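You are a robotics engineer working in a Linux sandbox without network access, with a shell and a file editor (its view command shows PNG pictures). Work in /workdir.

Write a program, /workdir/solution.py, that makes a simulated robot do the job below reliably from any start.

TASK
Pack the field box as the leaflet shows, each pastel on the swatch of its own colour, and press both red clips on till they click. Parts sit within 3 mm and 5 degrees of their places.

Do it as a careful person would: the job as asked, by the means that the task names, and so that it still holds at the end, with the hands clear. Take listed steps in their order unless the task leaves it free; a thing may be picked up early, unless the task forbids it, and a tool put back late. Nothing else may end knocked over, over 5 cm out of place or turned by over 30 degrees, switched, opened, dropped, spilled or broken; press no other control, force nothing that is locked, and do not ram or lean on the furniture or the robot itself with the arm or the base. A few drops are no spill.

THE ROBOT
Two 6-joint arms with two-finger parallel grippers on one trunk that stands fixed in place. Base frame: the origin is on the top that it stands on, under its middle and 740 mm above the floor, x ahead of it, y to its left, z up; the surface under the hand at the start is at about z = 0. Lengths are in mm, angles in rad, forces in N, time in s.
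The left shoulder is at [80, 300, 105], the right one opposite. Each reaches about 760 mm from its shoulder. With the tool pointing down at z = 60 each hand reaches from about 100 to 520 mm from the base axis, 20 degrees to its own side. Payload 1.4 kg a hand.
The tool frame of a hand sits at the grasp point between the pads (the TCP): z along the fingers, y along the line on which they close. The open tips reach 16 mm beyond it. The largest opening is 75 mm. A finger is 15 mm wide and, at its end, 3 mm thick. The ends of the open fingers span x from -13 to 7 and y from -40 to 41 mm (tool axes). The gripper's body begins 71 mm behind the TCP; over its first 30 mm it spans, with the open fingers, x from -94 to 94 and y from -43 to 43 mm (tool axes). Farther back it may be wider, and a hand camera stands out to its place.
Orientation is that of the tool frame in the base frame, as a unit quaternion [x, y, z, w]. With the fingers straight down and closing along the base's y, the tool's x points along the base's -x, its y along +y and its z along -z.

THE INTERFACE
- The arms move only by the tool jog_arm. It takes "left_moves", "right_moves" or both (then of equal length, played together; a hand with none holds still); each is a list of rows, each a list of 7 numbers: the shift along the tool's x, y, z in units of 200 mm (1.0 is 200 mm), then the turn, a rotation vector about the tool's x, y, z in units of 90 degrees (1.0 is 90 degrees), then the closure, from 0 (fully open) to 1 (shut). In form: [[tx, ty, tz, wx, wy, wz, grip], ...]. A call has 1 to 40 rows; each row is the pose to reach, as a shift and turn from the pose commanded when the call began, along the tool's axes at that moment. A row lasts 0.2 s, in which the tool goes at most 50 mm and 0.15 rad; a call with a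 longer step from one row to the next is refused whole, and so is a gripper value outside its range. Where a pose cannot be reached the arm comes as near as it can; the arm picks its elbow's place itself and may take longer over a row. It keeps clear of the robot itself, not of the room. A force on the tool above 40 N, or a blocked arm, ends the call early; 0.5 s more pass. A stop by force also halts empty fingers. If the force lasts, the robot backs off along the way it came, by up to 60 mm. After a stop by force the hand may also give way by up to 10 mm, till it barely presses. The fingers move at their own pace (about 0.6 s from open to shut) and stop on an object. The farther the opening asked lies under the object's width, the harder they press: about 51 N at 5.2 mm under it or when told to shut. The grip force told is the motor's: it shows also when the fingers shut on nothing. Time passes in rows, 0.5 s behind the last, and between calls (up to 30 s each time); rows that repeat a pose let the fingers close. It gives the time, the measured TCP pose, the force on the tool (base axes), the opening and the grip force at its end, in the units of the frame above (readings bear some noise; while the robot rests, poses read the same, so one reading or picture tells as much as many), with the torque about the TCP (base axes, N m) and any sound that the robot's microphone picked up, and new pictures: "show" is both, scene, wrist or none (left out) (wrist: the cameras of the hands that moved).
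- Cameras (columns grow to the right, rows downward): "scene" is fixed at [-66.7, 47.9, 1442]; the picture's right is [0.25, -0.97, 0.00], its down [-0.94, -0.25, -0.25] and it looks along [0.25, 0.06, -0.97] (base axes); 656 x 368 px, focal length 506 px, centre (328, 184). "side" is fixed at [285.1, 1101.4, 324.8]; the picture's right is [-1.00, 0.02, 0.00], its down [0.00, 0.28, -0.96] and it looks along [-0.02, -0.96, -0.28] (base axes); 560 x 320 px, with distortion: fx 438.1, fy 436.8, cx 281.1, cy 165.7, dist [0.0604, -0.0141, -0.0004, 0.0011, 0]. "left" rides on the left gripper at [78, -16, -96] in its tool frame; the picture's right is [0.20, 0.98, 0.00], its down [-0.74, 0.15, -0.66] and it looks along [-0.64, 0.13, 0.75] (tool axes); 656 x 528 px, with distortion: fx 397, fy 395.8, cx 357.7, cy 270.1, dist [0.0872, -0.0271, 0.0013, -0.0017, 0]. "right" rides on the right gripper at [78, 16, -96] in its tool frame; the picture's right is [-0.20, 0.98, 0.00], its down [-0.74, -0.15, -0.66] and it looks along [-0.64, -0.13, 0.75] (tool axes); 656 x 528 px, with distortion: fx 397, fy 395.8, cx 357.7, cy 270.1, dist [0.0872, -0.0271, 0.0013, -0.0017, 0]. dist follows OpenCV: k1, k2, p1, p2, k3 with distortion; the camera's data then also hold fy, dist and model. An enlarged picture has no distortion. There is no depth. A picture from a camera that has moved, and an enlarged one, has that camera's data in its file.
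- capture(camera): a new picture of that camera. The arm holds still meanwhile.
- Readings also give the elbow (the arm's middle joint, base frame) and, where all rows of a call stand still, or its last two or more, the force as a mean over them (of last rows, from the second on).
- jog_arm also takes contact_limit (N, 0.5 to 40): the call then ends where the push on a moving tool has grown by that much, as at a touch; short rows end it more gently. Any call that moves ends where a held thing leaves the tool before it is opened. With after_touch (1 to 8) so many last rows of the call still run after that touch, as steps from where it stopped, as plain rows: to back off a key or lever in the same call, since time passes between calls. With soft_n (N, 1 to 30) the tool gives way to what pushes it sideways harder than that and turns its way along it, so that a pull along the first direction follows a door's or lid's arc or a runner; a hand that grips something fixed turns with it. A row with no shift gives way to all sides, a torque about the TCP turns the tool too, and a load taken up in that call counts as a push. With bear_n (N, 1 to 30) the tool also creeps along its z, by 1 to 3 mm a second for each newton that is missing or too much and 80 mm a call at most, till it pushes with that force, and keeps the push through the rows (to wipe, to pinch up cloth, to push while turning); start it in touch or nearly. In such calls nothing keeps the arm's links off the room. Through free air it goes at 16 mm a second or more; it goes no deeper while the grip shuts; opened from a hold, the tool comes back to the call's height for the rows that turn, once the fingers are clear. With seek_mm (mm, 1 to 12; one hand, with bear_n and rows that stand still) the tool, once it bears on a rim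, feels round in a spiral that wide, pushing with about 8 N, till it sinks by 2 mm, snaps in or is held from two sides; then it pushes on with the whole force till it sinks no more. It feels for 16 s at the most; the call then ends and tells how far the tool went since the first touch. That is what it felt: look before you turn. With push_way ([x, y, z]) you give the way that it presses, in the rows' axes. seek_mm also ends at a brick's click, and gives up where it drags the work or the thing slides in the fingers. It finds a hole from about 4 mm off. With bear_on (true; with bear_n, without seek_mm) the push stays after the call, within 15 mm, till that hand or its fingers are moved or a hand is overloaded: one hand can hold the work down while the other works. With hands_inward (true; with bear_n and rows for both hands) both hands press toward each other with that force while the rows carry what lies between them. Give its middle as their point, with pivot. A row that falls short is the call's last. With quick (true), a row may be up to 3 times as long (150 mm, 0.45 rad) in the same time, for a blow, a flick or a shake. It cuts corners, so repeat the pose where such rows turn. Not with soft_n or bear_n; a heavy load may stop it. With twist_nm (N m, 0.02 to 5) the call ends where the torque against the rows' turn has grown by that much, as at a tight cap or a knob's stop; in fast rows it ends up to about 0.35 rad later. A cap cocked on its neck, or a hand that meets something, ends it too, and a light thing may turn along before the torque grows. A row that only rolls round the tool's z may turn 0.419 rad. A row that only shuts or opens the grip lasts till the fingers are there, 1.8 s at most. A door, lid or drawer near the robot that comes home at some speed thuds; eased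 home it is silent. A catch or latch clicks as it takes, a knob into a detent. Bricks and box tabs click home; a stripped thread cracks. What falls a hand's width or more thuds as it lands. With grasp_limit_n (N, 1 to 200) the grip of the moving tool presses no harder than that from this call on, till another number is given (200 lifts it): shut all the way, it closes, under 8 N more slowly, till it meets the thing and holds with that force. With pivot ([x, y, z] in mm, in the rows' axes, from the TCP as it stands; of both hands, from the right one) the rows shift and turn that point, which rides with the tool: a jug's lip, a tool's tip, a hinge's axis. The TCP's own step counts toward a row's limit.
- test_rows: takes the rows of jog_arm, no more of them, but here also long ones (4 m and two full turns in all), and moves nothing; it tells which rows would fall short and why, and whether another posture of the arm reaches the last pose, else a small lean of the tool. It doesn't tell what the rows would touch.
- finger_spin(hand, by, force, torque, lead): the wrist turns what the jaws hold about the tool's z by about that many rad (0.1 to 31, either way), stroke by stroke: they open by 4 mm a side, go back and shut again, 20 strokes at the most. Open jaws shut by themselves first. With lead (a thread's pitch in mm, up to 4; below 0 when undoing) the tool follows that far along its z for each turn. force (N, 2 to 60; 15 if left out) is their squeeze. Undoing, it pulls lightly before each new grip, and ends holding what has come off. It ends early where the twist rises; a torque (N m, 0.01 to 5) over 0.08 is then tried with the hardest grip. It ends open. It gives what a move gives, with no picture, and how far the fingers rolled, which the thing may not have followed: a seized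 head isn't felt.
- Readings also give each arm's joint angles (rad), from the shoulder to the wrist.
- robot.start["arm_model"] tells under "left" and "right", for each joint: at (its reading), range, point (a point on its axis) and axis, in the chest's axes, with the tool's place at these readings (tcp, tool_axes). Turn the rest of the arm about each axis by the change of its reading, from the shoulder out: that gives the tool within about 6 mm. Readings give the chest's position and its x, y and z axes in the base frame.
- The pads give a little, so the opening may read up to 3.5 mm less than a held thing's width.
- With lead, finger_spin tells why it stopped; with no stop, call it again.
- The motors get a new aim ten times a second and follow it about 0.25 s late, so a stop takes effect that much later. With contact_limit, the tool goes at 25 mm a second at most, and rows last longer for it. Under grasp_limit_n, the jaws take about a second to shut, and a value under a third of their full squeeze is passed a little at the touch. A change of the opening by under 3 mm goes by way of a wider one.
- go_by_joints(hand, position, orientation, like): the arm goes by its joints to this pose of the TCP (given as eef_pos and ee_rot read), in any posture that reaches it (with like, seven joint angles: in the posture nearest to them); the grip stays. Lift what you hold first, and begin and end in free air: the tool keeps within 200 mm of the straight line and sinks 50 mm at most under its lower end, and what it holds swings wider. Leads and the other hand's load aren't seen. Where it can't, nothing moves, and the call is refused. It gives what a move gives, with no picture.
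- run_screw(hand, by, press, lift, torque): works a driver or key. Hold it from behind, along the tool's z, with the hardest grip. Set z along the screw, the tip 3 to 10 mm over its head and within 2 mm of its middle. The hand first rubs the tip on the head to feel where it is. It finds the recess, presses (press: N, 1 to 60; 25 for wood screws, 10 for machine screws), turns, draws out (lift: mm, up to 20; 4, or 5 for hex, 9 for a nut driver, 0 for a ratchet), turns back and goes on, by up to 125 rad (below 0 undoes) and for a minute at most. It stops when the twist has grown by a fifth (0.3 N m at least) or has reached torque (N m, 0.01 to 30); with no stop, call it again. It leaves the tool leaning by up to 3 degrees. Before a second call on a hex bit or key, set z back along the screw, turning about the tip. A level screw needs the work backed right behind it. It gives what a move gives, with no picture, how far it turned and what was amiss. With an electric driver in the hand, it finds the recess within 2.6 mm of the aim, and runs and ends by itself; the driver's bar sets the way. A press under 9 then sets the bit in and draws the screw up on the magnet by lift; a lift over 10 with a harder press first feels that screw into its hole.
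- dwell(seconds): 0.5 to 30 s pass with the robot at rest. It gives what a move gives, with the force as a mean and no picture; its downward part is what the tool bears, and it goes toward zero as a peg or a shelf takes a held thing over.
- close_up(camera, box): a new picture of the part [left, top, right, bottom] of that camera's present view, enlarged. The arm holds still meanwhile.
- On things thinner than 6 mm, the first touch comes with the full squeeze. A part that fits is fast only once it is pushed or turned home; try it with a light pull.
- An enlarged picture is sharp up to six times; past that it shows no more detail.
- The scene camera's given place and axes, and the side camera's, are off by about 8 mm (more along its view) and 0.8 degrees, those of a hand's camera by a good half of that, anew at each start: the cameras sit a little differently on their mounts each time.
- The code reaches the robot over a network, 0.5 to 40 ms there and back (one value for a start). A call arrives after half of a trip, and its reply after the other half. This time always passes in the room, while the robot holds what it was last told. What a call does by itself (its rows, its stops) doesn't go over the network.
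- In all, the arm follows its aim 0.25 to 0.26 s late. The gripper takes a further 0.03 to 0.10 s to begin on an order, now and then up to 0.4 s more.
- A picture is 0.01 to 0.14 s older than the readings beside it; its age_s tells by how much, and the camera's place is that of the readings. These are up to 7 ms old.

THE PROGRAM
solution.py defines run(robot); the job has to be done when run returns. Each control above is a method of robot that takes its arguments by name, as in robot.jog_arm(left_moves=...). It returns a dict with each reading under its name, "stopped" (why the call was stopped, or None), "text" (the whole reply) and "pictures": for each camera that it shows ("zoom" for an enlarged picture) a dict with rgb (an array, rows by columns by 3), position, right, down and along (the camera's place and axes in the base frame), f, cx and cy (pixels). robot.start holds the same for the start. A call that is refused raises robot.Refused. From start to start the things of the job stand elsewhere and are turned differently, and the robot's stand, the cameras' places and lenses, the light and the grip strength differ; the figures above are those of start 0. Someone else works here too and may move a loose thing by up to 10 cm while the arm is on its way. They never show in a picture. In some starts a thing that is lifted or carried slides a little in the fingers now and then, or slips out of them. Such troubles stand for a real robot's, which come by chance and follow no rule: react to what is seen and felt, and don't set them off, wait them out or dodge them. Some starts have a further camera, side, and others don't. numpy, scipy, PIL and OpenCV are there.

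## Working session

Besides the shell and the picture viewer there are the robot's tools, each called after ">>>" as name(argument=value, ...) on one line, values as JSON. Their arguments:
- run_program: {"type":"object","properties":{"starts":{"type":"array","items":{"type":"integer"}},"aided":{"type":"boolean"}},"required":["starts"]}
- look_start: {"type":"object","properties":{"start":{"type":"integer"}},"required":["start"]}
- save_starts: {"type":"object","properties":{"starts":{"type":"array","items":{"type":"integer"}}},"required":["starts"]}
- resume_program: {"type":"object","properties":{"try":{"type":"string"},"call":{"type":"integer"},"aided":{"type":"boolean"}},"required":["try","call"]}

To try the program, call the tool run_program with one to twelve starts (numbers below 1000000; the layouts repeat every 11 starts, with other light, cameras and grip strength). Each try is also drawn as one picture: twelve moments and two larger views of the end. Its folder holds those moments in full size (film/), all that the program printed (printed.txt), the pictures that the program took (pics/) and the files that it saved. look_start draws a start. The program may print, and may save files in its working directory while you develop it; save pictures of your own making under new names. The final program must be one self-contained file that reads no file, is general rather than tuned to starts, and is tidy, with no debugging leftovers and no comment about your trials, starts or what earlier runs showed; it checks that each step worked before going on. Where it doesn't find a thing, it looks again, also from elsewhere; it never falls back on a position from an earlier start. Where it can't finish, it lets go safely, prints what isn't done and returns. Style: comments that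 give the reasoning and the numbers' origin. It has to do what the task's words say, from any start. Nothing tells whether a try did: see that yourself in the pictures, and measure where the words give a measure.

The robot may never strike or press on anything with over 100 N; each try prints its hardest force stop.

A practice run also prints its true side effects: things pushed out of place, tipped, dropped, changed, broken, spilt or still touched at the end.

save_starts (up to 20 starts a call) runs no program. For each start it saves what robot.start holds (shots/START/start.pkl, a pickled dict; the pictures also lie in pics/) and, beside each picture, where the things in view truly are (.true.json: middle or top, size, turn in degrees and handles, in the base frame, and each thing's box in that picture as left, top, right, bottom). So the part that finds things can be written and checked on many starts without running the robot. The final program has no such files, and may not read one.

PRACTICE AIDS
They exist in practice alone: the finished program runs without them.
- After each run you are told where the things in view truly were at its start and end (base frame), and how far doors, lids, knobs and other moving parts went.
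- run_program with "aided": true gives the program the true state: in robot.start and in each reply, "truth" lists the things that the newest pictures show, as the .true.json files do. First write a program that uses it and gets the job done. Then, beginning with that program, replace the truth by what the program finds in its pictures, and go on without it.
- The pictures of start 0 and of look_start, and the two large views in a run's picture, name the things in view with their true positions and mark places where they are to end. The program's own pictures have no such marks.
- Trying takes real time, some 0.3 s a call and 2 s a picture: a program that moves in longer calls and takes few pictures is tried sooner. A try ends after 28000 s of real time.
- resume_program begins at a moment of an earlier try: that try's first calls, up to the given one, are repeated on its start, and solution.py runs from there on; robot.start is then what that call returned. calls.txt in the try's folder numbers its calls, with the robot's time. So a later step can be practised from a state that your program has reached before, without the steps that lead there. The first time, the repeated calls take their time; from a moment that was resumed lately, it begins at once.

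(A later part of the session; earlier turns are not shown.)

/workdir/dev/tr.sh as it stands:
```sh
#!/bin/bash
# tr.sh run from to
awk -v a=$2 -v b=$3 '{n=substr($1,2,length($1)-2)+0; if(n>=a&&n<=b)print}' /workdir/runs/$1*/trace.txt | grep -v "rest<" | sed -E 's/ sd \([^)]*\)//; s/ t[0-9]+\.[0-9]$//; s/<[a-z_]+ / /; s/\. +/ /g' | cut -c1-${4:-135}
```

```bash
cd /workdir; dev/tr.sh 026_start43 36 66 170
```

```text
[38] survey box [295 203.1   7.9] -89.0 missing []
[38] PACK divider 1
[39]   REFUSED l [433 317 39.] left hand would fall short: row 23, 24, 25, 26, 27, 28, 29, 30, 31, 32, 33, 34, 35 (row 23: joint 6 at its end
[40] CHOOSE divider 1 left at [436 293 8.] side 180 pitch 0 cost 0.0 open 20 room 4.5
[42] l approach n36 at [433 267 87.] err (-1.1 -0.0 -0.6 | -0.1 0.1 -0.1) F [-1 -1 -1.] w20.0 t162
[42]   fit sight sup 0.98 n107 d (0.3 -1.1 2.9 | -0.6 -0.0 -0.3)
[43] l close_in n9 at [433 268 65.] err (-0.3 0.5 1.0 | -0.0 -0.1 -0.0) F [0 0 0.] w20.0 t164
[43]   fit sight sup 0.83 n99 d (-0.6 -0.7 -0.4 | 0.0 -0.2 -0.2)
[44] l close_in n12 at [433 268 42.] err (0.4 0.4 0.3 | -0.1 -0.1 0.1) F [ 0 -0 0.] w20.0 t167
[46] l grip 30 at [431 268 41.] w5.1 f31
[47] l insert n24 at [270 248 100.] err (0.0 -0.5 -0.6 | 0.1 0.4 -0.1) F [ 1 -0 -0.] w5.1 t175
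[47]   fit fit_within sup 0.99 n57 d (-1.1 0.1 0.1 | -0.4 0.0 0.3)
[47]   fit see_box sup 0.78 n1324 d (-0.5 -2.4 0.1 | 0.2 0.1 -0.2)
[47]   fit see_box sup 0.79 n1325 d (-0.5 -2.3 4.1 | 0.2 0.1 -0.2)
[47]   fit see_box sup 0.79 n1325 d (-0.5 -2.3 0.1 | 0.2 0.1 -0.2)
[47]   fit see_box sup 0.79 n1324 d (-0.5 -2.3 -3.9 | 0.2 0.1 -0.2)
[48] l lower n10 at [267 250 82.] err (0.2 0.2 -0.4 | -0.1 -0.1 -0.0) F [-0 1 -1.] w5.1 t179
[48]   fit fit_within sup 0.99 n57 d (-1.2 0.1 -0.0 | -0.4 0.2 0.3)
[48]   fit see_box sup 0.86 n1199 d (0.0 0.9 -0.0 | 0.2 0.1 0.1)
[49] l lower n17 at [265 250 60.] err (-1.8 0.3 14.3 | -0.1 0.0 0.0) F [-0 -0 11.] w5.2 t184
[49]   fit fit_within sup 0.85 n58 d (-1.7 -0.1 -0.7 | -0.9 0.5 0.8)
[49]   fit see_box sup 0.82 n1005 d (-0.4 -0.5 -0.9 | 0.0 0.1 0.1)
[49] MISSED divider 1 1.0 13.4
[50] l lower n11 at [267 250 84.] err (1.1 -0.4 1.2 | 0.1 -0.1 0.1) F [ 0 -0 0.] w5.2 t187
[50]   fit fit_within sup 0.84 n63 d (2.0 -0.1 -0.9 | -0.7 2.4 0.8)
[50]   fit see_box sup 0.86 n1206 d (-0.2 0.3 0.3 | 0.1 0.1 -0.0)
[51] l lower n9 at [270 250 84.] err (-0.6 -0.3 -0.3 | 0.1 0.0 0.0) F [0 0 0.] w5.2 t190
[51]   fit fit_within sup 0.83 n58 d (-1.0 -0.0 -0.7 | -0.7 0.7 0.9)
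[51]   fit see_box sup 0.86 n1203 d (0.5 -0.5 0.1 | 0.1 0.0 -0.1)
[52] l lower n9 at [266 251 83.] err (-0.4 0.9 -0.0 | -0.0 -0.1 -0.1) F [ 1 -0 -0.] w5.2 t192
[52]   fit fit_within sup 0.81 n64 d (2.8 -0.0 -1.1 | -0.6 2.0 0.8)
[52]   fit see_box sup 0.84 n1217 d (-0.1 0.1 0.1 | 0.0 0.0 -0.1)
[53] l lower n9 at [271 249 85.] err (-0.4 -0.9 0.5 | -0.2 0.1 -0.1) F [0 0 1.] w5.2 t195
[53]   fit fit_within sup 0.83 n58 d (-1.0 -0.1 -0.7 | -0.7 0.7 1.0)
[53]   fit see_box sup 0.85 n1210 d (0.2 -0.5 -0.3 | -0.0 -0.0 0.0)
[54] l lower n17 at [271 250 67.] err (4.2 0.6 20.7 | -0.3 -1.6 -0.2) F [-0 -1 17.] w5.2 t199
[54]   fit fit_within sup 0.90 n58 d (-1.9 -0.1 -0.2 | -0.8 1.0 0.6)
[54]   fit see_box sup 0.82 n1040 d (-0.1 0.4 -1.1 | -0.0 0.1 0.0)
[54] MISSED divider 1 6.0 24.0
[55] l lower n11 at [266 249 82.] err (0.4 -0.2 -0.3 | -0.1 -0.1 0.1) F [-0 0 -0.] w5.2 t202
[55]   fit fit_within sup 0.90 n58 d (-2.0 -0.1 -0.1 | -0.7 1.1 0.6)
[55]   fit see_box sup 0.87 n1194 d (0.3 -0.0 0.2 | -0.0 0.0 -0.1)
[56] l lower n17 at [265 250 58.] err (-0.8 0.2 12.4 | -0.3 -0.7 0.0) F [-0 0 8.] w5.2 t207
[56]   fit fit_within sup 0.83 n58 d (-1.4 -0.1 -0.3 | -0.7 0.8 0.6)
[56]   fit see_box sup 0.80 n998 d (0.0 0.1 -0.0 | 0.0 -0.0 -0.1)
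[56] LOWER divider 1 1.2 11.6
[58] l grip None at [266 250 48.] w14.1 f0
[59] l rise n4 at [265 249 100.] err (-0.5 -0.1 -0.7 | 0.3 0.3 -0.0) F [-1 -0 -0.] w14.1 t210
[60] l inspect n22 at [292 250 101.] err (0.3 0.3 0.5 | 0.1 0.0 -0.1) F [-0 0 -0.] w74.6 t215
[60]   fit see_box sup 0.88 n1216 d (0.2 1.4 0.9 | -0.3 -0.6 0.1)
[60]   fit inspect sup 0.12 n104 d (-0.0 0.4 0.8 | -0.8 -0.2 0.4)
[60]   fit inspect sup 0.99 n104 d (0.2 1.4 8.7 | 0.2 5.0 -0.6)
[60] SEATED divider 1 9.7
[60] SETBACK the divider 1 does not sit right
```

View /workdir/runs/026_start43/film.png

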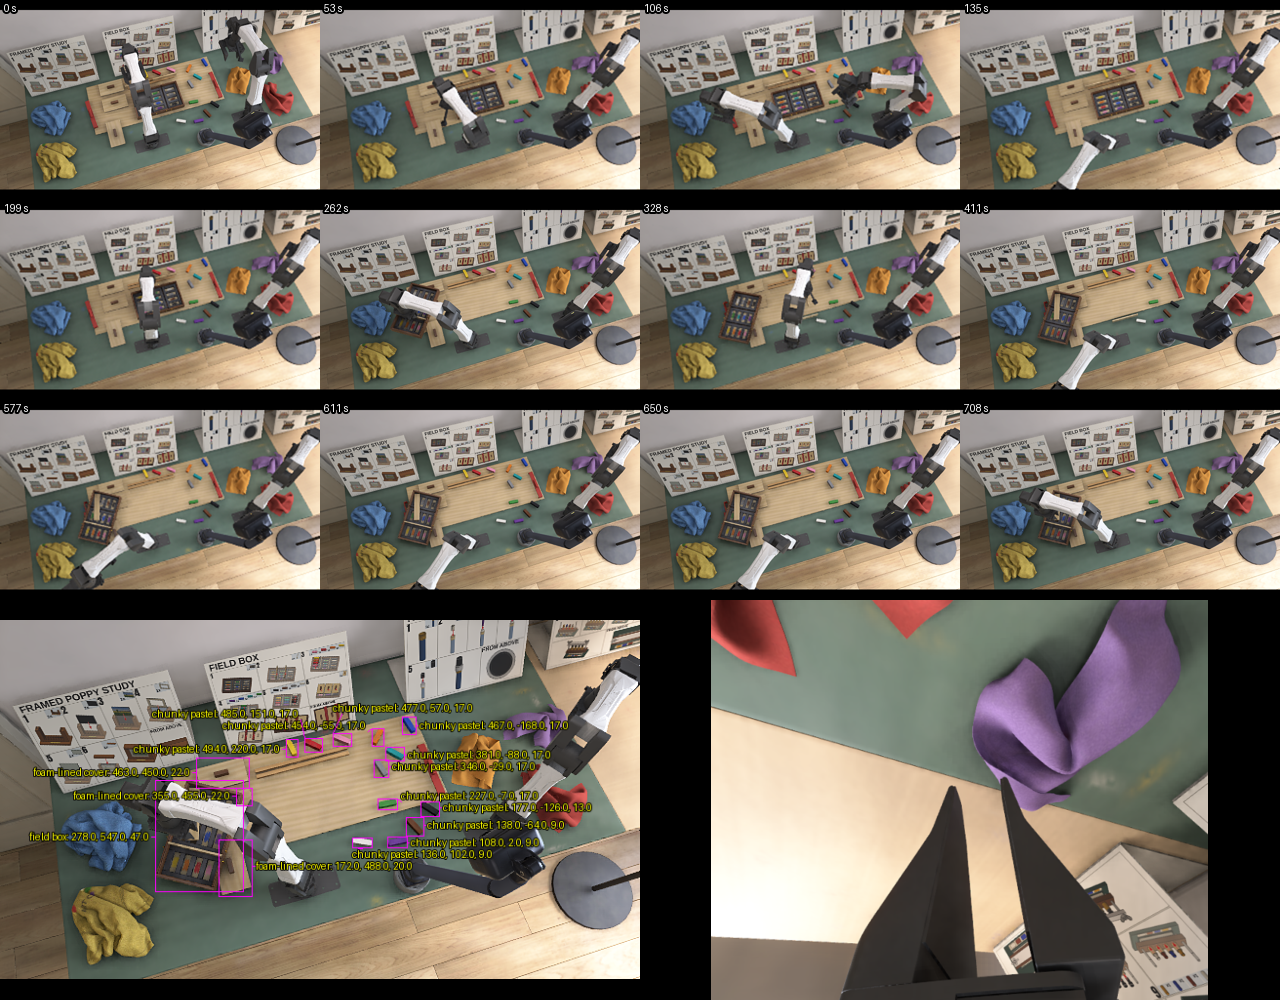

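```bash
cd /workdir; ls; wc -l src/*; cat build.sh; cat src/a_geom.py src/b_kit.py
```

```text
__pycache__
build.sh
dev
env.sh
mont.py
pics
runs
shots
solution.py
src
start0
v
   86 src/a_geom.py
  162 src/b_kit.py
  253 src/c_fit.py
  293 src/d_find.py
  274 src/e_arm.py
  162 src/f_plan.py
  163 src/g_job.py
  433 src/h_work.py
 1826 total
#!/bin/bash
# build.sh [python line]  -> dev build ; build.sh final -> clean build
cd /workdir
if [ "$1" = final ]; then cat src/*.py > solution.py; else (cat src/*.py dev/hook.py; echo "$1") > solution.py; fi
python3 -m py_compile solution.py && wc -l solution.py
"""Pack the field box: two dividers, twelve pastels, three covers, two clips.

The scene camera tells roughly where everything lies. The arms' readings are some degrees
off, so each arm is first calibrated on the box, and every grasp and every insertion is then
steered by fitting block models of the parts to the edges in that hand's own picture.
Lengths are in mm, angles in rad unless a name or call says degrees.
"""
import heapq
import itertools

import cv2
import numpy as np
from scipy.optimize import least_squares, linear_sum_assignment
from scipy.spatial import ConvexHull
from scipy.spatial.transform import Rotation


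class Setback(Exception):
    """A step did not work; the scene is looked at anew and the step tried again."""


# ---------------------------------------------------------------- poses (4 x 4 matrices)

def rot(vector):
    return cv2.Rodrigues(np.asarray(vector, float))[0]


def rotvec(R):
    return Rotation.from_matrix(R).as_rotvec()


def pose(place=(0, 0, 0), R=np.eye(3)):
    T = np.eye(4)
    T[:3, :3], T[:3, 3] = R, place
    return T


def turn(x=0, y=0, z=0):
    """A pure turn, given as a rotation vector in degrees."""
    return pose(R=rot(np.radians([x, y, z])))


def inv(T):
    return pose(-T[:3, :3].T @ T[:3, 3], T[:3, :3].T)


def apply(T, points):
    return np.asarray(points, float) @ T[:3, :3].T + T[:3, 3]


def nudge(step):
    """The pose for six numbers: a shift, then a rotation vector."""
    return pose(step[:3], rot(step[3:]))


def gap(A, B):
    """The six numbers that lead from A to B, in A's axes."""
    D = inv(A) @ B
    return np.r_[D[:3, 3], rotvec(D[:3, :3])]


def spread(x, y, z, roll, pitch, yaw):
    """Standard deviations of a pose, given in mm and degrees."""
    return np.r_[x, y, z, np.radians([roll, pitch, yaw])]


def unit(v):
    return v / (np.linalg.norm(v, axis=-1, keepdims=True) + 1e-9)


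def grid(*axes):
    return np.stack(np.meshgrid(*axes, indexing='ij'), -1).reshape(-1, len(axes))


def heading(T):
    return np.degrees(np.arctan2(T[1, 0], T[0, 0]))


def levelled(T, like):
    """T's place and heading, with the height and tilt of another pose."""
    return pose((*(T - like)[:2, 3], 0)) @ like @ turn(z=heading(T) - heading(like))


DOWN = turn(y=180)      # the tool with its fingers straight down, closing along y


# ---------------------------------------------------------------- the kit
# Every part is a stack of blocks with its origin in the middle of its underside and x along
# its length. Sizes and colours (sRGB, on a face that looks up) were measured in close-ups.

WALNUT, FOAM, PAPER = (119, 91, 77), (87, 89, 95), (145, 133, 110)
BRASS, PLYWOOD, LIME = (180, 140, 55), (185, 164, 127), (209, 190, 156)
LINING, CLIP_RED, FINGER_GREY = (38, 38, 40), (156, 62, 59), (52, 52, 52)
BOARD, BOARD_TOP = (170, 150, 116), 8           # the board that most of the kit lies on
PALETTE = {                                     # in the leaflet's order, bay after bay
    'pink': (212, 141, 173), 'red': (186, 50, 56), 'orange': (196, 114, 49),
    'yellow': (212, 186, 50), 'purple': (110, 65, 154), 'blue': (47, 83, 187),
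    'teal': (41, 146, 151), 'green': (71, 138, 69), 'black': (41, 41, 44),
    'brown': (107, 70, 51), 'grey': (133, 134, 140), 'white': (218, 218, 215)}

BAY, ROW = 92, 33                               # pitch of the bays (x) and of the pockets (y)
FLOOR, SWATCH, FOAM_TOP, RIM = 8, 12.3, 19.8, 39.8      # heights in the box
POCKETS = grid([-BAY, 0, BAY], ROW * (np.arange(4) - 1.5))


def block(x, y, z, colour, radius=0.3):
    """Low corner, high corner, colour, edge radius. A lone number spans both sides of 0."""
    x, y = ((-v, v) if np.isscalar(v) else sorted(v) for v in (x, y))
    return (x[0], y[0], z[0], x[1], y[1], z[1], *colour, radius)


def box_blocks():
    """The empty box. Its lead-in chamfers (1.5 wide, 3 deep) are modelled as steps."""
    blocks = [block(144, 84, (0, FLOOR), WALNUT)]
    for s in (-1, 1):
        blocks += [block((s * 134.8, s * 144), 84, (FLOOR, RIM - 3), WALNUT),
                   block((s * 136.3, s * 144), 84, (FLOOR, RIM), WALNUT),
                   block(136.3, (s * 79.3, s * 84), (FLOOR, RIM), WALNUT)]
        for x, u in grid([-BAY / 2, BAY / 2], [-1, 1]):
            blocks.append(block((x + u * 12.9, x + u * 16.8), (s * 84, s * 88), (20, RIM), BRASS))
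    for x in (-BAY, 0, BAY):
        low, high = max(x - 42.6, -134.8), min(x + 42.6, 134.8)
        for s in (-1, 1):
            blocks += [block((low, high), (s * 75, s * 79.3), (FLOOR, RIM - 3), WALNUT),
                       block((low + 1.5, high - 1.5), (s * 76.5, s * 79.3), (FLOOR, RIM), WALNUT),
                       block((x + s * 29.2, low if s < 0 else high), 75, (FLOOR, FOAM_TOP), FOAM)]
        ribs = np.r_[-75, grid(POCKETS[:4, 1], [-9.5, 9.5]).sum(1), 75].reshape(-1, 2)
        blocks += [block((x - 29.2, x + 29.2), rib, (FLOOR, FOAM_TOP), FOAM) for rib in ribs]
        blocks.append(block((x - 30, x + 30), 70, (FLOOR, SWATCH - 0.1), FOAM))
    blocks += [block((x - 28, x + 28), (y - 8.7, y + 8.7), (FLOOR, SWATCH), PAPER, 0)
               for x, y in POCKETS]
    return np.array(blocks)


def swatch_colour(part):
    """A swatch is a scribble with about a fifth of the paper showing."""
    return 0.8 * part.mark[6:9] + 0.2 * np.array(PAPER)


def pastel_blocks(colour):
    return np.array([block(28, 8.5, (0, 17), colour, 1.5)])


BOX = box_blocks()
DIVIDER = np.array([block(78, 3, (0, 30), LIME, 0.4)])
COVER = np.array([block(73.9, 41.9, (0, 9), LINING, 1.5), block(74, 42, (6, 10), PLYWOOD, 0.5),
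                  block(22, 7, (10, 28), WALNUT, 1.5)])
CLIP = np.array([block(88.3, 12, (16, 20), CLIP_RED, 0.8), block(25, 6, (20, 34), CLIP_RED, 1.5)]
                + [block((s * 84.8, s * 88.3), 12, (0, 16), CLIP_RED) for s in (-1, 1)])
RACK = np.array([block(86, 16, (0, 11), BOARD)])        # the rails that a divider stands between
BOX_HULL = np.array([block(144, 84, (0, SWATCH), WALNUT)]       # coarse, for keeping clear
                    + [block((s * 134.8, s * 144), 84, (0, RIM), WALNUT) for s in (-1, 1)]
                    + [block(144, (s * 75, s * 86), (0, RIM), WALNUT) for s in (-1, 1)])


class Part:
    """A thing to be packed, what is known of it, and how it is handled.

    seat    its pose in the box when packed
    mark    the block whose top face it is searched by
    hold    the block that the fingers hold it by; `tip`: the fingertips' height on it
    along   how far from the middle it may be held, toward the end that the camera is on
    entry   how far above its seat it first meets the box
    """

    def __init__(self, kind, name, blocks, seat, mark, hold, tip, along, entry, force):
        self.kind, self.name, self.blocks, self.seat = kind, name, blocks, seat
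        self.mark, self.hold, self.tip, self.along = blocks[mark], blocks[hold], tip, along
        self.entry, self.force = entry, force
        # Held by the ends of its handle, a cover or clip lies across the hand's picture, which
        # then shows both of its ends and both walls. Held by the sides, only one end would show.
        self.side = 90 if kind in ('cover', 'clip') else 0
        self.T = None           # where it lies loose, if that is known
        self.last = None        # else where it was lost sight of
        self.origin = None      # where it lay when it was last taken up
        self.misses = 0         # how often it has failed to go in
        self.packed = False


KINDS = 'divider', 'pastel', 'cover', 'clip'     # the leaflet's four steps


def kit():
    """All parts in the leaflet's order."""
    def across(x, z):
        return pose((x, 0, z)) @ turn(z=90)
    # A divider is held off its middle so that the camera sees one end. A pastel is held by its
    # upper half, which stands out of the foam, and gently, being chalk.
    return ([Part('divider', f'divider {k + 1}', DIVIDER, across(x, FLOOR), 0, 0, 15, (24, 32), RIM - FLOOR, 30)
             for k, x in enumerate((-BAY / 2, BAY / 2))]
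            + [Part('pastel', f'{name} pastel', pastel_blocks(colour), pose((x, y, SWATCH)), 0, 0, 8,
                    (0, -9, 9, -17, 17), FOAM_TOP - SWATCH, 15)
               for (name, colour), (x, y) in zip(PALETTE.items(), POCKETS)]
            + [Part('cover', f'cover {k + 1}', COVER, across(x, RIM - 10), 2, 2, 13.5, (0,), 10, 30)
               for k, x in enumerate((-BAY, 0, BAY))]
            + [Part('clip', f'clip {k + 1}', CLIP, across(x, RIM - 16), 0, 1, 22.5, (0,), 16, 45)
               for k, x in enumerate((-BAY / 2, BAY / 2))])


def moved(blocks, T):
    """Blocks after a shift and quarter turns."""
    a, b = apply(T, blocks[:, :3]), apply(T, blocks[:, 3:6])
    return np.c_[np.minimum(a, b), np.maximum(a, b), blocks[:, 6:]]


def corners(blocks):
    return np.array([list(itertools.product(*zip(b[:3], b[3:6]))) for b in blocks])


def block_gap(points, T, blocks):
    """Distance from the points to the nearest of these blocks; negative inside."""
    p = apply(inv(T), points)[:, None]
    d = np.maximum(blocks[:, :3] - p, p - blocks[:, 3:6])
    return (np.linalg.norm(d.clip(0), axis=2) + d.max(2).clip(max=0)).min()


# The outline of a finger as its camera sees it, from the root over the tip and back along the
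# fin: tool x, distance outward from the pad, tool z.
FINGER = np.array([
    (7, 25, -53), (7, 7.9, -13.3), (7, 2.6, 14), (3.1, 2.4, 15.8), (-0.3, 0, 16), (-3.3, 0, 15.3),
    (-6.6, 0, 13.5), (-11.2, 0, 7.1), (-16.1, 0, 2.6), (-20.7, 0.35, -3.3), (-25.6, 0.55, -9),
    (-32, 1.2, -13.6), (-36, 1.3, -20), (-40.7, 1.65, -26), (-46.4, 2, -31.8)])


def finger(points, side, opening):
    return (np.asarray(points, float) + [0, opening / 2, 0]) * [1, side, 1]


def hand_points(opening):
    """Points on the hand's underside, closer together toward the fingertips."""
    slices = [(15.5, -3, 4, 2.6), (13, -7, 7, 3), (7, -11, 7, 4.2), (2.5, -16, 7, 5), (-3, -21, 7, 6),
              (-9, -26, 7, 7), (-14, -32, 7, 8.2), (-20, -36, 7, 11), (-26, -41, 7, 13.5),
              (-32, -47, 7, 16), (-39, -66, 7, 19), (-46, -85, 7, 22), (-55, -90, 7, 25)]
    side = np.vstack([grid(np.linspace(a, b, int((b - a) / 7) + 2), [0, thick], [z]) for z, a, b, thick in slices])
    body = grid(np.linspace(-96, 20, 9), np.linspace(-45, 45, 7), [-68, -105])
    camera = grid([62, 78, 94], [-30, -15, 0, 15, 30], [-80, -112])
    return np.vstack([finger(side, -1, opening), finger(side, 1, opening), body, camera])


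def hand_solids(opening):
    """Convex pieces, as their corners in the tool frame, that block the hand camera's view."""
    tip = np.r_[FINGER[1:10], [(7, 0, 16), (7, 0, -13.3), (-25, 6, -13.3)]]
    root = np.r_[FINGER[:2], FINGER[9:], [(7, 0, -13.3), (7, 0, -60), (7, 25, -60), (-85, 2, -46),
                                          (-85, 25, -55), (-25, 6, -13.3), (-85, 0, -60)]]
    body = grid([-140, -12], [-70, 70], [-58, -150])
    return [finger(p, s, opening) for p in (tip, root) for s in (-1, 1)] + [body]
```

```bash
cd /workdir; cat src/h_work.py
```

```text
# ---------------------------------------------------------------- handling the parts

def stray(part, T, seat):
    """How far a part at T is from a seat: its corners' greatest sideways and upward miss."""
    points = corners(part.blocks)[0, ::2]
    miss = apply(inv(seat) @ T, points) - points
    return np.linalg.norm(miss[:, :2], axis=1).max(), miss[:, 2].max()


def apparent(view, part, T, seat):
    """The same miss for its top corners, across the line of sight, which a picture tells best."""
    top = corners(part.blocks)[0, 1::2]
    sight, miss = unit(apply(seat, top) - view.T[:3, 3]), apply(T, top) - apply(seat, top)
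    return np.linalg.norm(np.cross(miss, sight), axis=1).max()


def way_in(part, end):
    """A part's poses on its way into the box, in its seat's frame.

    Most parts go straight down their chamfers. A pastel's pocket has none and is only 2.4 mm
    longer than the pastel, which is the way that the camera judges worst. So one end goes in
    first, 4 mm short of its wall, slides up to that, and then the other end comes down.
    """
    if part.kind != 'pastel':
        heights = np.r_[part.entry + np.linspace(3, -5, 7), np.arange(part.entry - 5, 0, -4), -1]
        return [pose((0, 0, height)) for height in heights]
    steps = ([(-2, 11, 5)] + [(-4, height, 10) for height in (11, 9, 7.5, 6, 4.5, 2, 0)]
             + [(shift, 0, 10) for shift in (-1, 2, 4)] + [(4, 0, angle) for angle in (8, 6, 4, 2)]
             + [(shift, -1, 0) for shift in (4, 2, 0)])
    tip = np.array([end * part.hold[3], 0, 0])
    return [pose(tip + [end * shift, 0, height]) @ turn(y=end * angle) @ pose(-tip) for shift, height, angle in steps]


class Job(Survey):
    """The map stays as the scene camera gives it, since that keeps neighbours true to each
    other. What a hand sees differs from it by that arm's errors and steers only that hand."""

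    def __init__(self, robot):
        super().__init__(robot)
        self.presses = {}       # for each clip on the box: which arm pressed it, and from where

    def make_way(self, arm):
        """Park the other arm, and cruise 20 mm over the highest thing; cloths reach 50 mm."""
        top = max([apply(T, corners(blocks))[..., 2].max() for T, blocks in self.things()] + [50])
        for other in self.arms:
            other.cruise = top + 20
            if other is not arm and other.aim[0] * other.side < 0.8:
                other.rest()

    def spot(self, view, part):
        """Search a hand's whole picture for a part, on the ground and at three levels in the box."""
        middle = view.on_level(view.centre * [1, 0.7], 0)[:2]
        plan = Overhead([view], middle - 240, middle + 240)
        taken = [p.T if p.T is not None else self.box @ p.seat for p in self.parts if p.T is not None or p.packed]
        rivals = [p.mark[6:9] for p in self.parts if p.kind == part.kind and p.T is None and not p.packed]
        best = 0.7, None
        for ground in (BOARD_TOP / 2, *(self.box[2, 3] + np.array([SWATCH + 4, SWATCH + 17, RIM]))):
            for _, T in plan.rectangles(part.mark, 25, ground):
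                colour, mottle = paint(view, apply(T, top_points(part)))
                inside = (abs(apply(inv(self.box), T[:3, 3])[:2]) < (150, 90)).all()
                if (mottle > 2 or inside != (ground > BOARD_TOP) or likeness(colour, part.mark[6:9]) < 0.5
                        or colour_distance(colour, part.mark[6:9]) > colour_distance(colour, np.array(rivals)).min()):
                    continue
                fit = fit_blocks([view], part.blocks, T, spread(2, 2, 5, 6, 6, 3))
                if (fit.support > best[0] and fit.count > 30 and fit.T[2, 3] > ground - 10
                        and all(np.linalg.norm(gap(other, fit.T)[:3]) > 12 for other in taken)):
                    best = fit.support, fit.T
        return best[1]

    def hunt(self, part):
        """Look for a part that the scene camera does not show with the hands' cameras, first
        where it was lost. Each look takes in some 300 by 200 mm."""
        start = self.box[:2, 3] if part.last is None else part.last
        places = [start, *sorted(grid([110, 290, 470], np.arange(-340, 641, 196)), key=lambda p: np.linalg.norm(p - start))]
        for place in places:
            arm = min(self.arms, key=lambda a: abs(np.linalg.norm(place - a.base[:2]) - 350) - 40 * a.side)
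            self.make_way(arm)
            arm.open_to(75)
            out = place - arm.base[:2]
            T = pose((*(arm.base[:2] + unit(out) * np.linalg.norm(out).clip(200, 450)), 130))
            arm.travel(self.lookout(arm, T, np.degrees(np.arctan2(out[1], out[0])) + np.array([0, 45, -45])), look=True)
            view = arm.view()
            for T, blocks in self.things(box=BOX):
                view.hide(T @ pose((0, 0, -3)), corners(blocks))
            part.T = self.spot(view, part)
            if part.T is not None:
                return
        raise Setback(f'the {part.name} is nowhere to be seen')

    def sight(self, arm, part, guess, doubt):
        """A loose part's pose by the hand's picture; None where other things hide it."""
        view = arm.view()
        for T, blocks in self.things(part, BOX):
            if np.linalg.norm(T[:3, 3] - part.T[:3, 3]) < 250:
                view.hide(guess @ inv(part.T) @ T, corners(blocks))
        if view.sees(apply(guess, top_points(part))).mean() < 0.35:
            return None
        for wider in (1, 2.5):
            fit = fit_blocks([view], part.blocks, guess, spread(doubt * wider, doubt * wider, *np.array([2, 1.5, 1.5, 1.5]) * wider))
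            if fit.support > 0.6:
                break
        if fit.support < 0.45:
            part.T, part.last = None, part.T[:2, 3]
            raise Setback(f'the {part.name} is not where it was')
        return fit.T

    def choose(self, part):
        """The cheapest way to take a part that the robot agrees to."""
        for arm, grasp in itertools.islice(self.options(part, self.arms), 150):
            self.make_way(arm)
            arm.open_to(grasp.opening)
            if arm.reaches(part.T @ grasp.reach):
                return arm, grasp
        raise Setback(f'no arm gets at the {part.name}')

    def approach(self, arm, part, grasp):
        """Bring the hand high over a part, and tell where the part is by its picture."""
        arm.travel(arm.lifted(arm.near(part.T @ grasp.reach)), look=True)
        T = self.sight(arm, part, part.T, 5)
        if T is None:       # it lies behind a wall, so look along that
            arm.travel(self.lookout(arm, part.T, [grasp.side + 90, grasp.side - 90]), look=True)
            T = self.sight(arm, part, part.T, 5)
        return part.T if T is None else T

    def close_in(self, arm, part, grasp, T):
        """Look again from just above the part, and bring the fingers round it."""
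        rise = pose((0, 0, part.hold[5] - part.tip + 7))
        for _ in range(3):
            arm.travel(arm.near(rise @ T @ grasp.reach), look=True)
            before, T = T, self.sight(arm, part, T, 2.5)
            T = before if T is None else T
            if np.linalg.norm(gap(before, T)[:3]) < 5:
                break
        above = arm.near(rise @ T @ grasp.reach)
        arm.go([above] + arm.line(T @ grasp.reach, 10, above), settle=True)
        return T

    def pick(self, part):
        """Take a part and tell which arm has it. A kind of grasp that fails is used less readily."""
        for _ in range(2):
            arm, grasp = self.choose(part)
            T = self.approach(arm, part, grasp)
            if stray(part, T, part.T)[0] < 15:      # more than the arm's error: it has been moved
                break
            part.T = T
        key = part, arm, grasp.side
        self.shunned[key] = self.shunned.get(key, 0) + 3
        T = self.close_in(arm, part, grasp, T)
        arm.grip(part.force)
        arm.clicked = False
        if not -3 < arm.opening - grasp.width < 2:
            raise Setback(f'the fingers missed the {part.name}')
        self.shunned[key] -= 3
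        pull = 0
        if self.pinned(part):       # lifting would overturn the box, so draw it out lengthwise
            pull = 35 * np.sign(part.T[:3, 0] @ (part.T[:3, 3] - apply(self.box, self.over_box(part)).mean(0)))
        # The pads square the part up in three ways; in the others it keeps the hand's miss.
        arm.taken = arm.held = nudge(gap(arm.tool(), T @ grasp.reach) * [1, 0, 1, 0, 1, 0]) @ grasp.held
        arm.part, arm.width, part.origin, part.T = part, grasp.width, part.T @ pose((pull, 0, 0)), None
        if pull:
            arm.go(arm.line(T @ pose((pull, 0, 0)) @ grasp.reach, 2.5))
        return arm

    def see_load(self, arm, view):
        """Find how the part sits in the fingers. Along the pads it is off by up to 2 mm and
        2 degrees from how it was taken. That it has slid farther is believed only if the picture
        shows it clearly, which a dark pastel between dark fingers seldom does."""
        blocks, tool = arm.part.blocks, arm.tool()
        across = abs(arm.held[1, :2]) > 0.7

        def fit_within(slack):
            doubt = spread(*np.where(across, 0.5, slack), slack, *np.where(across, slack, 1), 1)
            return fit_blocks([view], blocks, tool @ arm.taken, doubt, normal=across.argmax())
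        fit = fit_within(2)
        if fit.support < 0.75:
            slid = fit_within(5)
            if slid.support > min(max(fit.support + 0.1, 0.8), fit.support + 0.35):
                fit, arm.taken = slid, inv(tool) @ slid.T
        if fit.support < 0.2:
            raise Setback(f'the {arm.part.name} is not in the fingers as it should be')
        if fit.support > 0.5:
            arm.held = inv(tool) @ fit.T
        view.hide(tool @ arm.held, corners(blocks))

    def see_box(self, arm, view, doubt):
        """Packed dividers and covers have little play, so they serve as marks too. The box's
        height and tilt are measured only where much of it is in view, and else kept."""
        marks, others = np.vstack([BOX, self.contents(KINDS[::2])]), self.contents(KINDS[1::2])
        guess = levelled(arm.box, self.box)
        fit = fit_blocks([view], marks, guess, spread(doubt, doubt, 2, 0.2, 0.2, doubt / 3), others)
        if fit.count > 350 and fit.support < (0.85 if doubt > 2 else 0.7):
            free = [fit_blocks([view], marks, guess @ pose((0, 0, rise)), spread(doubt + 1, doubt + 1, 4, 2, 2, 1.5), others)
                    for rise in (-4, 0, 4)]
            fit = max(fit, *free, key=lambda f: f.support - 0.04 * (f in free))
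        closed = any(p.packed for p in self.parts if p.kind == 'cover')     # no colours to go by then
        if fit.support < 0.5 or (not closed and pocket_off(view, fit.T, self.box_in_colour())):
            raise Setback('the box is not where it was')
        arm.box = fit.T
        if fit.count > 500 and fit.support > 0.72:
            self.box = self.box @ nudge(gap(self.box, levelled(self.box, fit.T)) / 2)

    def see_both(self, arm, doubt=2):
        view = arm.view()
        self.see_load(arm, view)
        self.see_box(arm, view, doubt)

    def let_go(self, arm):
        arm.open_to(arm.width + 8)
        arm.grip()
        arm.part = None
        arm.rise()

    def set_down(self, arm):
        part = arm.part
        self.make_way(arm)
        T = self.free_spot(arm, self.arms)
        arm.travel(arm.lifted(arm.near(T @ inv(arm.held))), look=True)
        try:
            self.see_load(arm, arm.view())
        except Setback:
            pass        # the arm is soft enough to set it down however it hangs
        path = arm.line(pose((0, 0, -4)) @ T @ inv(arm.held), 12)
        arm.drive(path + path[-1:] * 2)
        part.T = T
        self.let_go(arm)

    def lower(self, arm, seat):
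        """Line the part up just over its opening, lower it, and tell whether it went in.

        The aims swing by a little more than the joints' friction meanwhile, so that the box can
        guide it. After a miss they lie 1.5 mm farther from the camera, then as much nearer."""
        part = arm.part
        for _ in range(4):
            goal = arm.box @ seat @ pose((0, 0, part.entry + 4)) @ inv(arm.held)
            arm.go(arm.line(goal, 15), look=True)
            self.see_both(arm)
            if stray(part, goal @ arm.held, arm.box @ seat)[0] < 1:
                break
        hand = inv(arm.held) @ pose(((0, -1.5, 1.5)[part.misses % 3], 0, 0))
        ways = [[arm.box @ seat @ T @ hand for T in way_in(part, end)] for end in (1, -1)]
        way = min(ways, key=lambda way: self.hand_cost(arm, way[len(way) // 2], arm.width, part))
        path = [arm.near(T) + 1.2 * arm.FRICTION * (-1) ** k for k, T in enumerate(way)]
        arm.drive(path + [arm.near(arm.box @ seat @ pose((0, 0, -1.5)) @ inv(arm.held))] * 2, look=True)
        if arm.clicked:
            return True
        self.see_both(arm)
        aside, above = stray(part, arm.tool() @ arm.held, arm.box @ seat)
        return aside < 8 and above < min(part.entry - 2.5, 12)      # else an end may be on the rim

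    def press(self, arm):
        """Press a clip on with the open fingertips, beside its handle. Fingers that grip it may
        pull it loose again, which takes only some 8 N. The arm gives 0.75 N for each mm that its
        aim lies too deep: about 12, 16 and 22 N here."""
        arm.open_to(arm.width + 8)
        arm.grip()
        rest = arm.tool(arm.aim)
        for depth in (16, 22, 30):
            path = arm.line(pose((0, 0, -depth)) @ rest, 3)
            arm.drive(path + path[-1:] * 2)
            if arm.clicked:
                break
        arm.go(arm.line(rest, 8))

    def fastened(self):
        return sum(arm.clicks for arm in self.arms)

    def fasten(self):
        """Press the clips anew if the sounds tell that one is loose; they do not tell which."""
        clips = [part for part in self.presses if part.packed]
        for part in clips:
            if self.fastened() < len(clips):
                arm, aim = self.presses[part]
                self.make_way(arm)
                arm.open_to(75)
                arm.travel(aim, settle=True)
                arm.clicked, arm.width = False, 2 * part.hold[3]
                self.press(arm)
                arm.rise()
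        if self.fastened() < len(clips):
            raise Setback('a clip has not clicked')

    def inspect(self, arm, part, seat):
        """Look at a part in the box from its side, where a raised end shows best."""
        arm.open_to(75)
        arm.travel(self.lookout(arm, arm.box @ seat, [90, -90]), look=True)
        view, others = arm.view(), moved(np.vstack([BOX, self.contents()]), inv(seat))
        bare = arm.view()
        bare.hide(arm.box @ seat, corners(part.blocks))
        self.see_box(arm, bare, 3)
        seat = arm.box @ seat
        snug = fit_blocks([view], part.blocks, seat, spread(0.7, 0.5, 1, 1, 0.5, 0.5), others, start=seat, reach=2)
        loose = fit_blocks([view], part.blocks, seat, spread(2, 1.5, 4, 3, 3.5, 1.5), others, normal=1)
        fit = loose if loose.support > snug.support + 0.1 else snug
        if fit.support < 0.45 or apparent(view, part, fit.T, seat) > 2.4:
            part.T = self.box @ inv(arm.box) @ (fit.T if fit.support > 0.45 else seat)
            part.misses += 1
            raise Setback(f'the {part.name} does not sit right')

    def insert(self, arm, seat):
        """Bring the held part to its seat, let go and look whether it sits there."""
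        part = arm.part
        arm.travel(arm.lifted(arm.near(arm.box @ seat @ pose((0, 0, part.entry + 4)) @ inv(arm.held))), look=True)
        self.see_both(arm, 5)
        for _ in range(3):
            if self.seating(arm, part, arm.held, arm.width)[0] > 25:
                return      # it has turned in the fingers
            if self.lower(arm, seat):
                break
            part.misses += 1
        else:
            return
        part.T = self.box @ seat
        if part.kind == 'clip':
            self.presses[part] = arm, arm.aim
            self.press(arm)
        # Until it has been looked at, it may stand on the rim.
        arm.cruise = max(arm.cruise, self.box[2, 3] + RIM + part.blocks[:, 5].max() + 8)
        self.let_go(arm)
        if not arm.clicked:
            self.inspect(arm, part, seat)
        part.T, part.packed = None, True

    def holder(self, part):
        return next((arm for arm in self.arms if arm.part is part), None)

    def empty_hands(self, but=None):
        for arm in self.arms:
            if arm.part not in (None, but):
                self.set_down(arm)

    def locate(self, part):
        self.empty_hands(but=part)
        if part.T is None and not self.holder(part):
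            self.hunt(part)

    def pack(self, part):
        """Pack a part, by way of a free spot where it must change hands or grips."""
        for _ in range(3):
            self.locate(part)
            arm = self.holder(part) or self.pick(part)
            self.make_way(arm)
            cost, seat = self.seating(arm, part, arm.held, arm.width)
            if cost < 3 * REGRIP:
                self.insert(arm, seat)
            if part.packed:
                return
            self.set_down(arm)
        raise Setback(f'no grip on the {part.name} serves to pack it')

    def secure(self, part):
        """Make sure that a part is found and that the box does not rest on it."""
        self.locate(part)
        if self.pinned(part):
            self.pick(part)
            self.box = levelled(self.box, pose((0, 0, BOARD_TOP)))
            self.empty_hands()
            self.survey()

    def recover(self, thorough):
        """Get the hands clear, then look at everything anew. A part that is still held stays so
        at first, as the box may have been moved onto a spot that was free."""
        for arm in self.arms:
            if arm.part or arm.closure == 1:
                part, arm.part = arm.part, None
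                arm.grip()
                if part and arm.clicked and part.kind == 'clip':    # lifting it would lift the box
                    part.T, part.packed = None, True
                    self.presses.setdefault(part, (arm, arm.aim))
                elif part and arm.closure == 1 and arm.holding():
                    arm.part = part
                    continue
                elif part:
                    part.last = arm.tool()[:2, 3]
                arm.width = arm.opening
                self.let_go(arm)
        for arm in self.arms:
            if arm.part:
                arm.rest()
                self.follow_box(self.photograph(self.box[:2, 3] - 320, self.box[:2, 3] + 320))
                if not thorough:
                    return
                self.set_down(arm)
        if self.plan is not None:
            self.survey(wide=thorough)

    def insist(self, tries, step, *arguments):
        """Try a step so many times; tell whether it worked."""
        for count in range(tries):
            try:
                step(*arguments)
                return True
            except (Setback, self.robot.Refused) as trouble:
                print('trying anew:', trouble)
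            try:
                self.recover(thorough=count > 0)
            except (Setback, self.robot.Refused) as trouble:
                print('while recovering:', trouble)
        return False

    def prepare(self):
        for arm in self.arms:
            arm.sync()
        self.calibrate()
        self.survey()

    def work(self):
        """Follow the leaflet. No step begins before the one before it is complete."""
        if self.insist(3, self.prepare):
            for part in self.parts:
                self.insist(2, self.secure, part)
            for kind in KINDS:
                if kind in KINDS[2:]:       # the pastels have left room to set things down
                    self.insist(2, self.survey)
                parts = [p for p in self.parts if p.kind == kind]
                for part in parts * 2:
                    self.insist(4, lambda: part.packed or self.pack(part))
                if not all(p.packed for p in parts):
                    break
        self.insist(3, self.empty_hands)
        self.insist(2, self.fasten)
        for arm in self.arms:
            self.insist(2, arm.rest)
        left = [p.name for p in self.parts if not p.packed]
        if left:
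            print('Not packed:', ', '.join(left))
        elif self.fastened() < len(self.presses):
            print('All is packed, but a clip has not clicked.')
        else:
            print('All is packed, and both clips have clicked.')


def run(robot):
    Job(robot).work()
```

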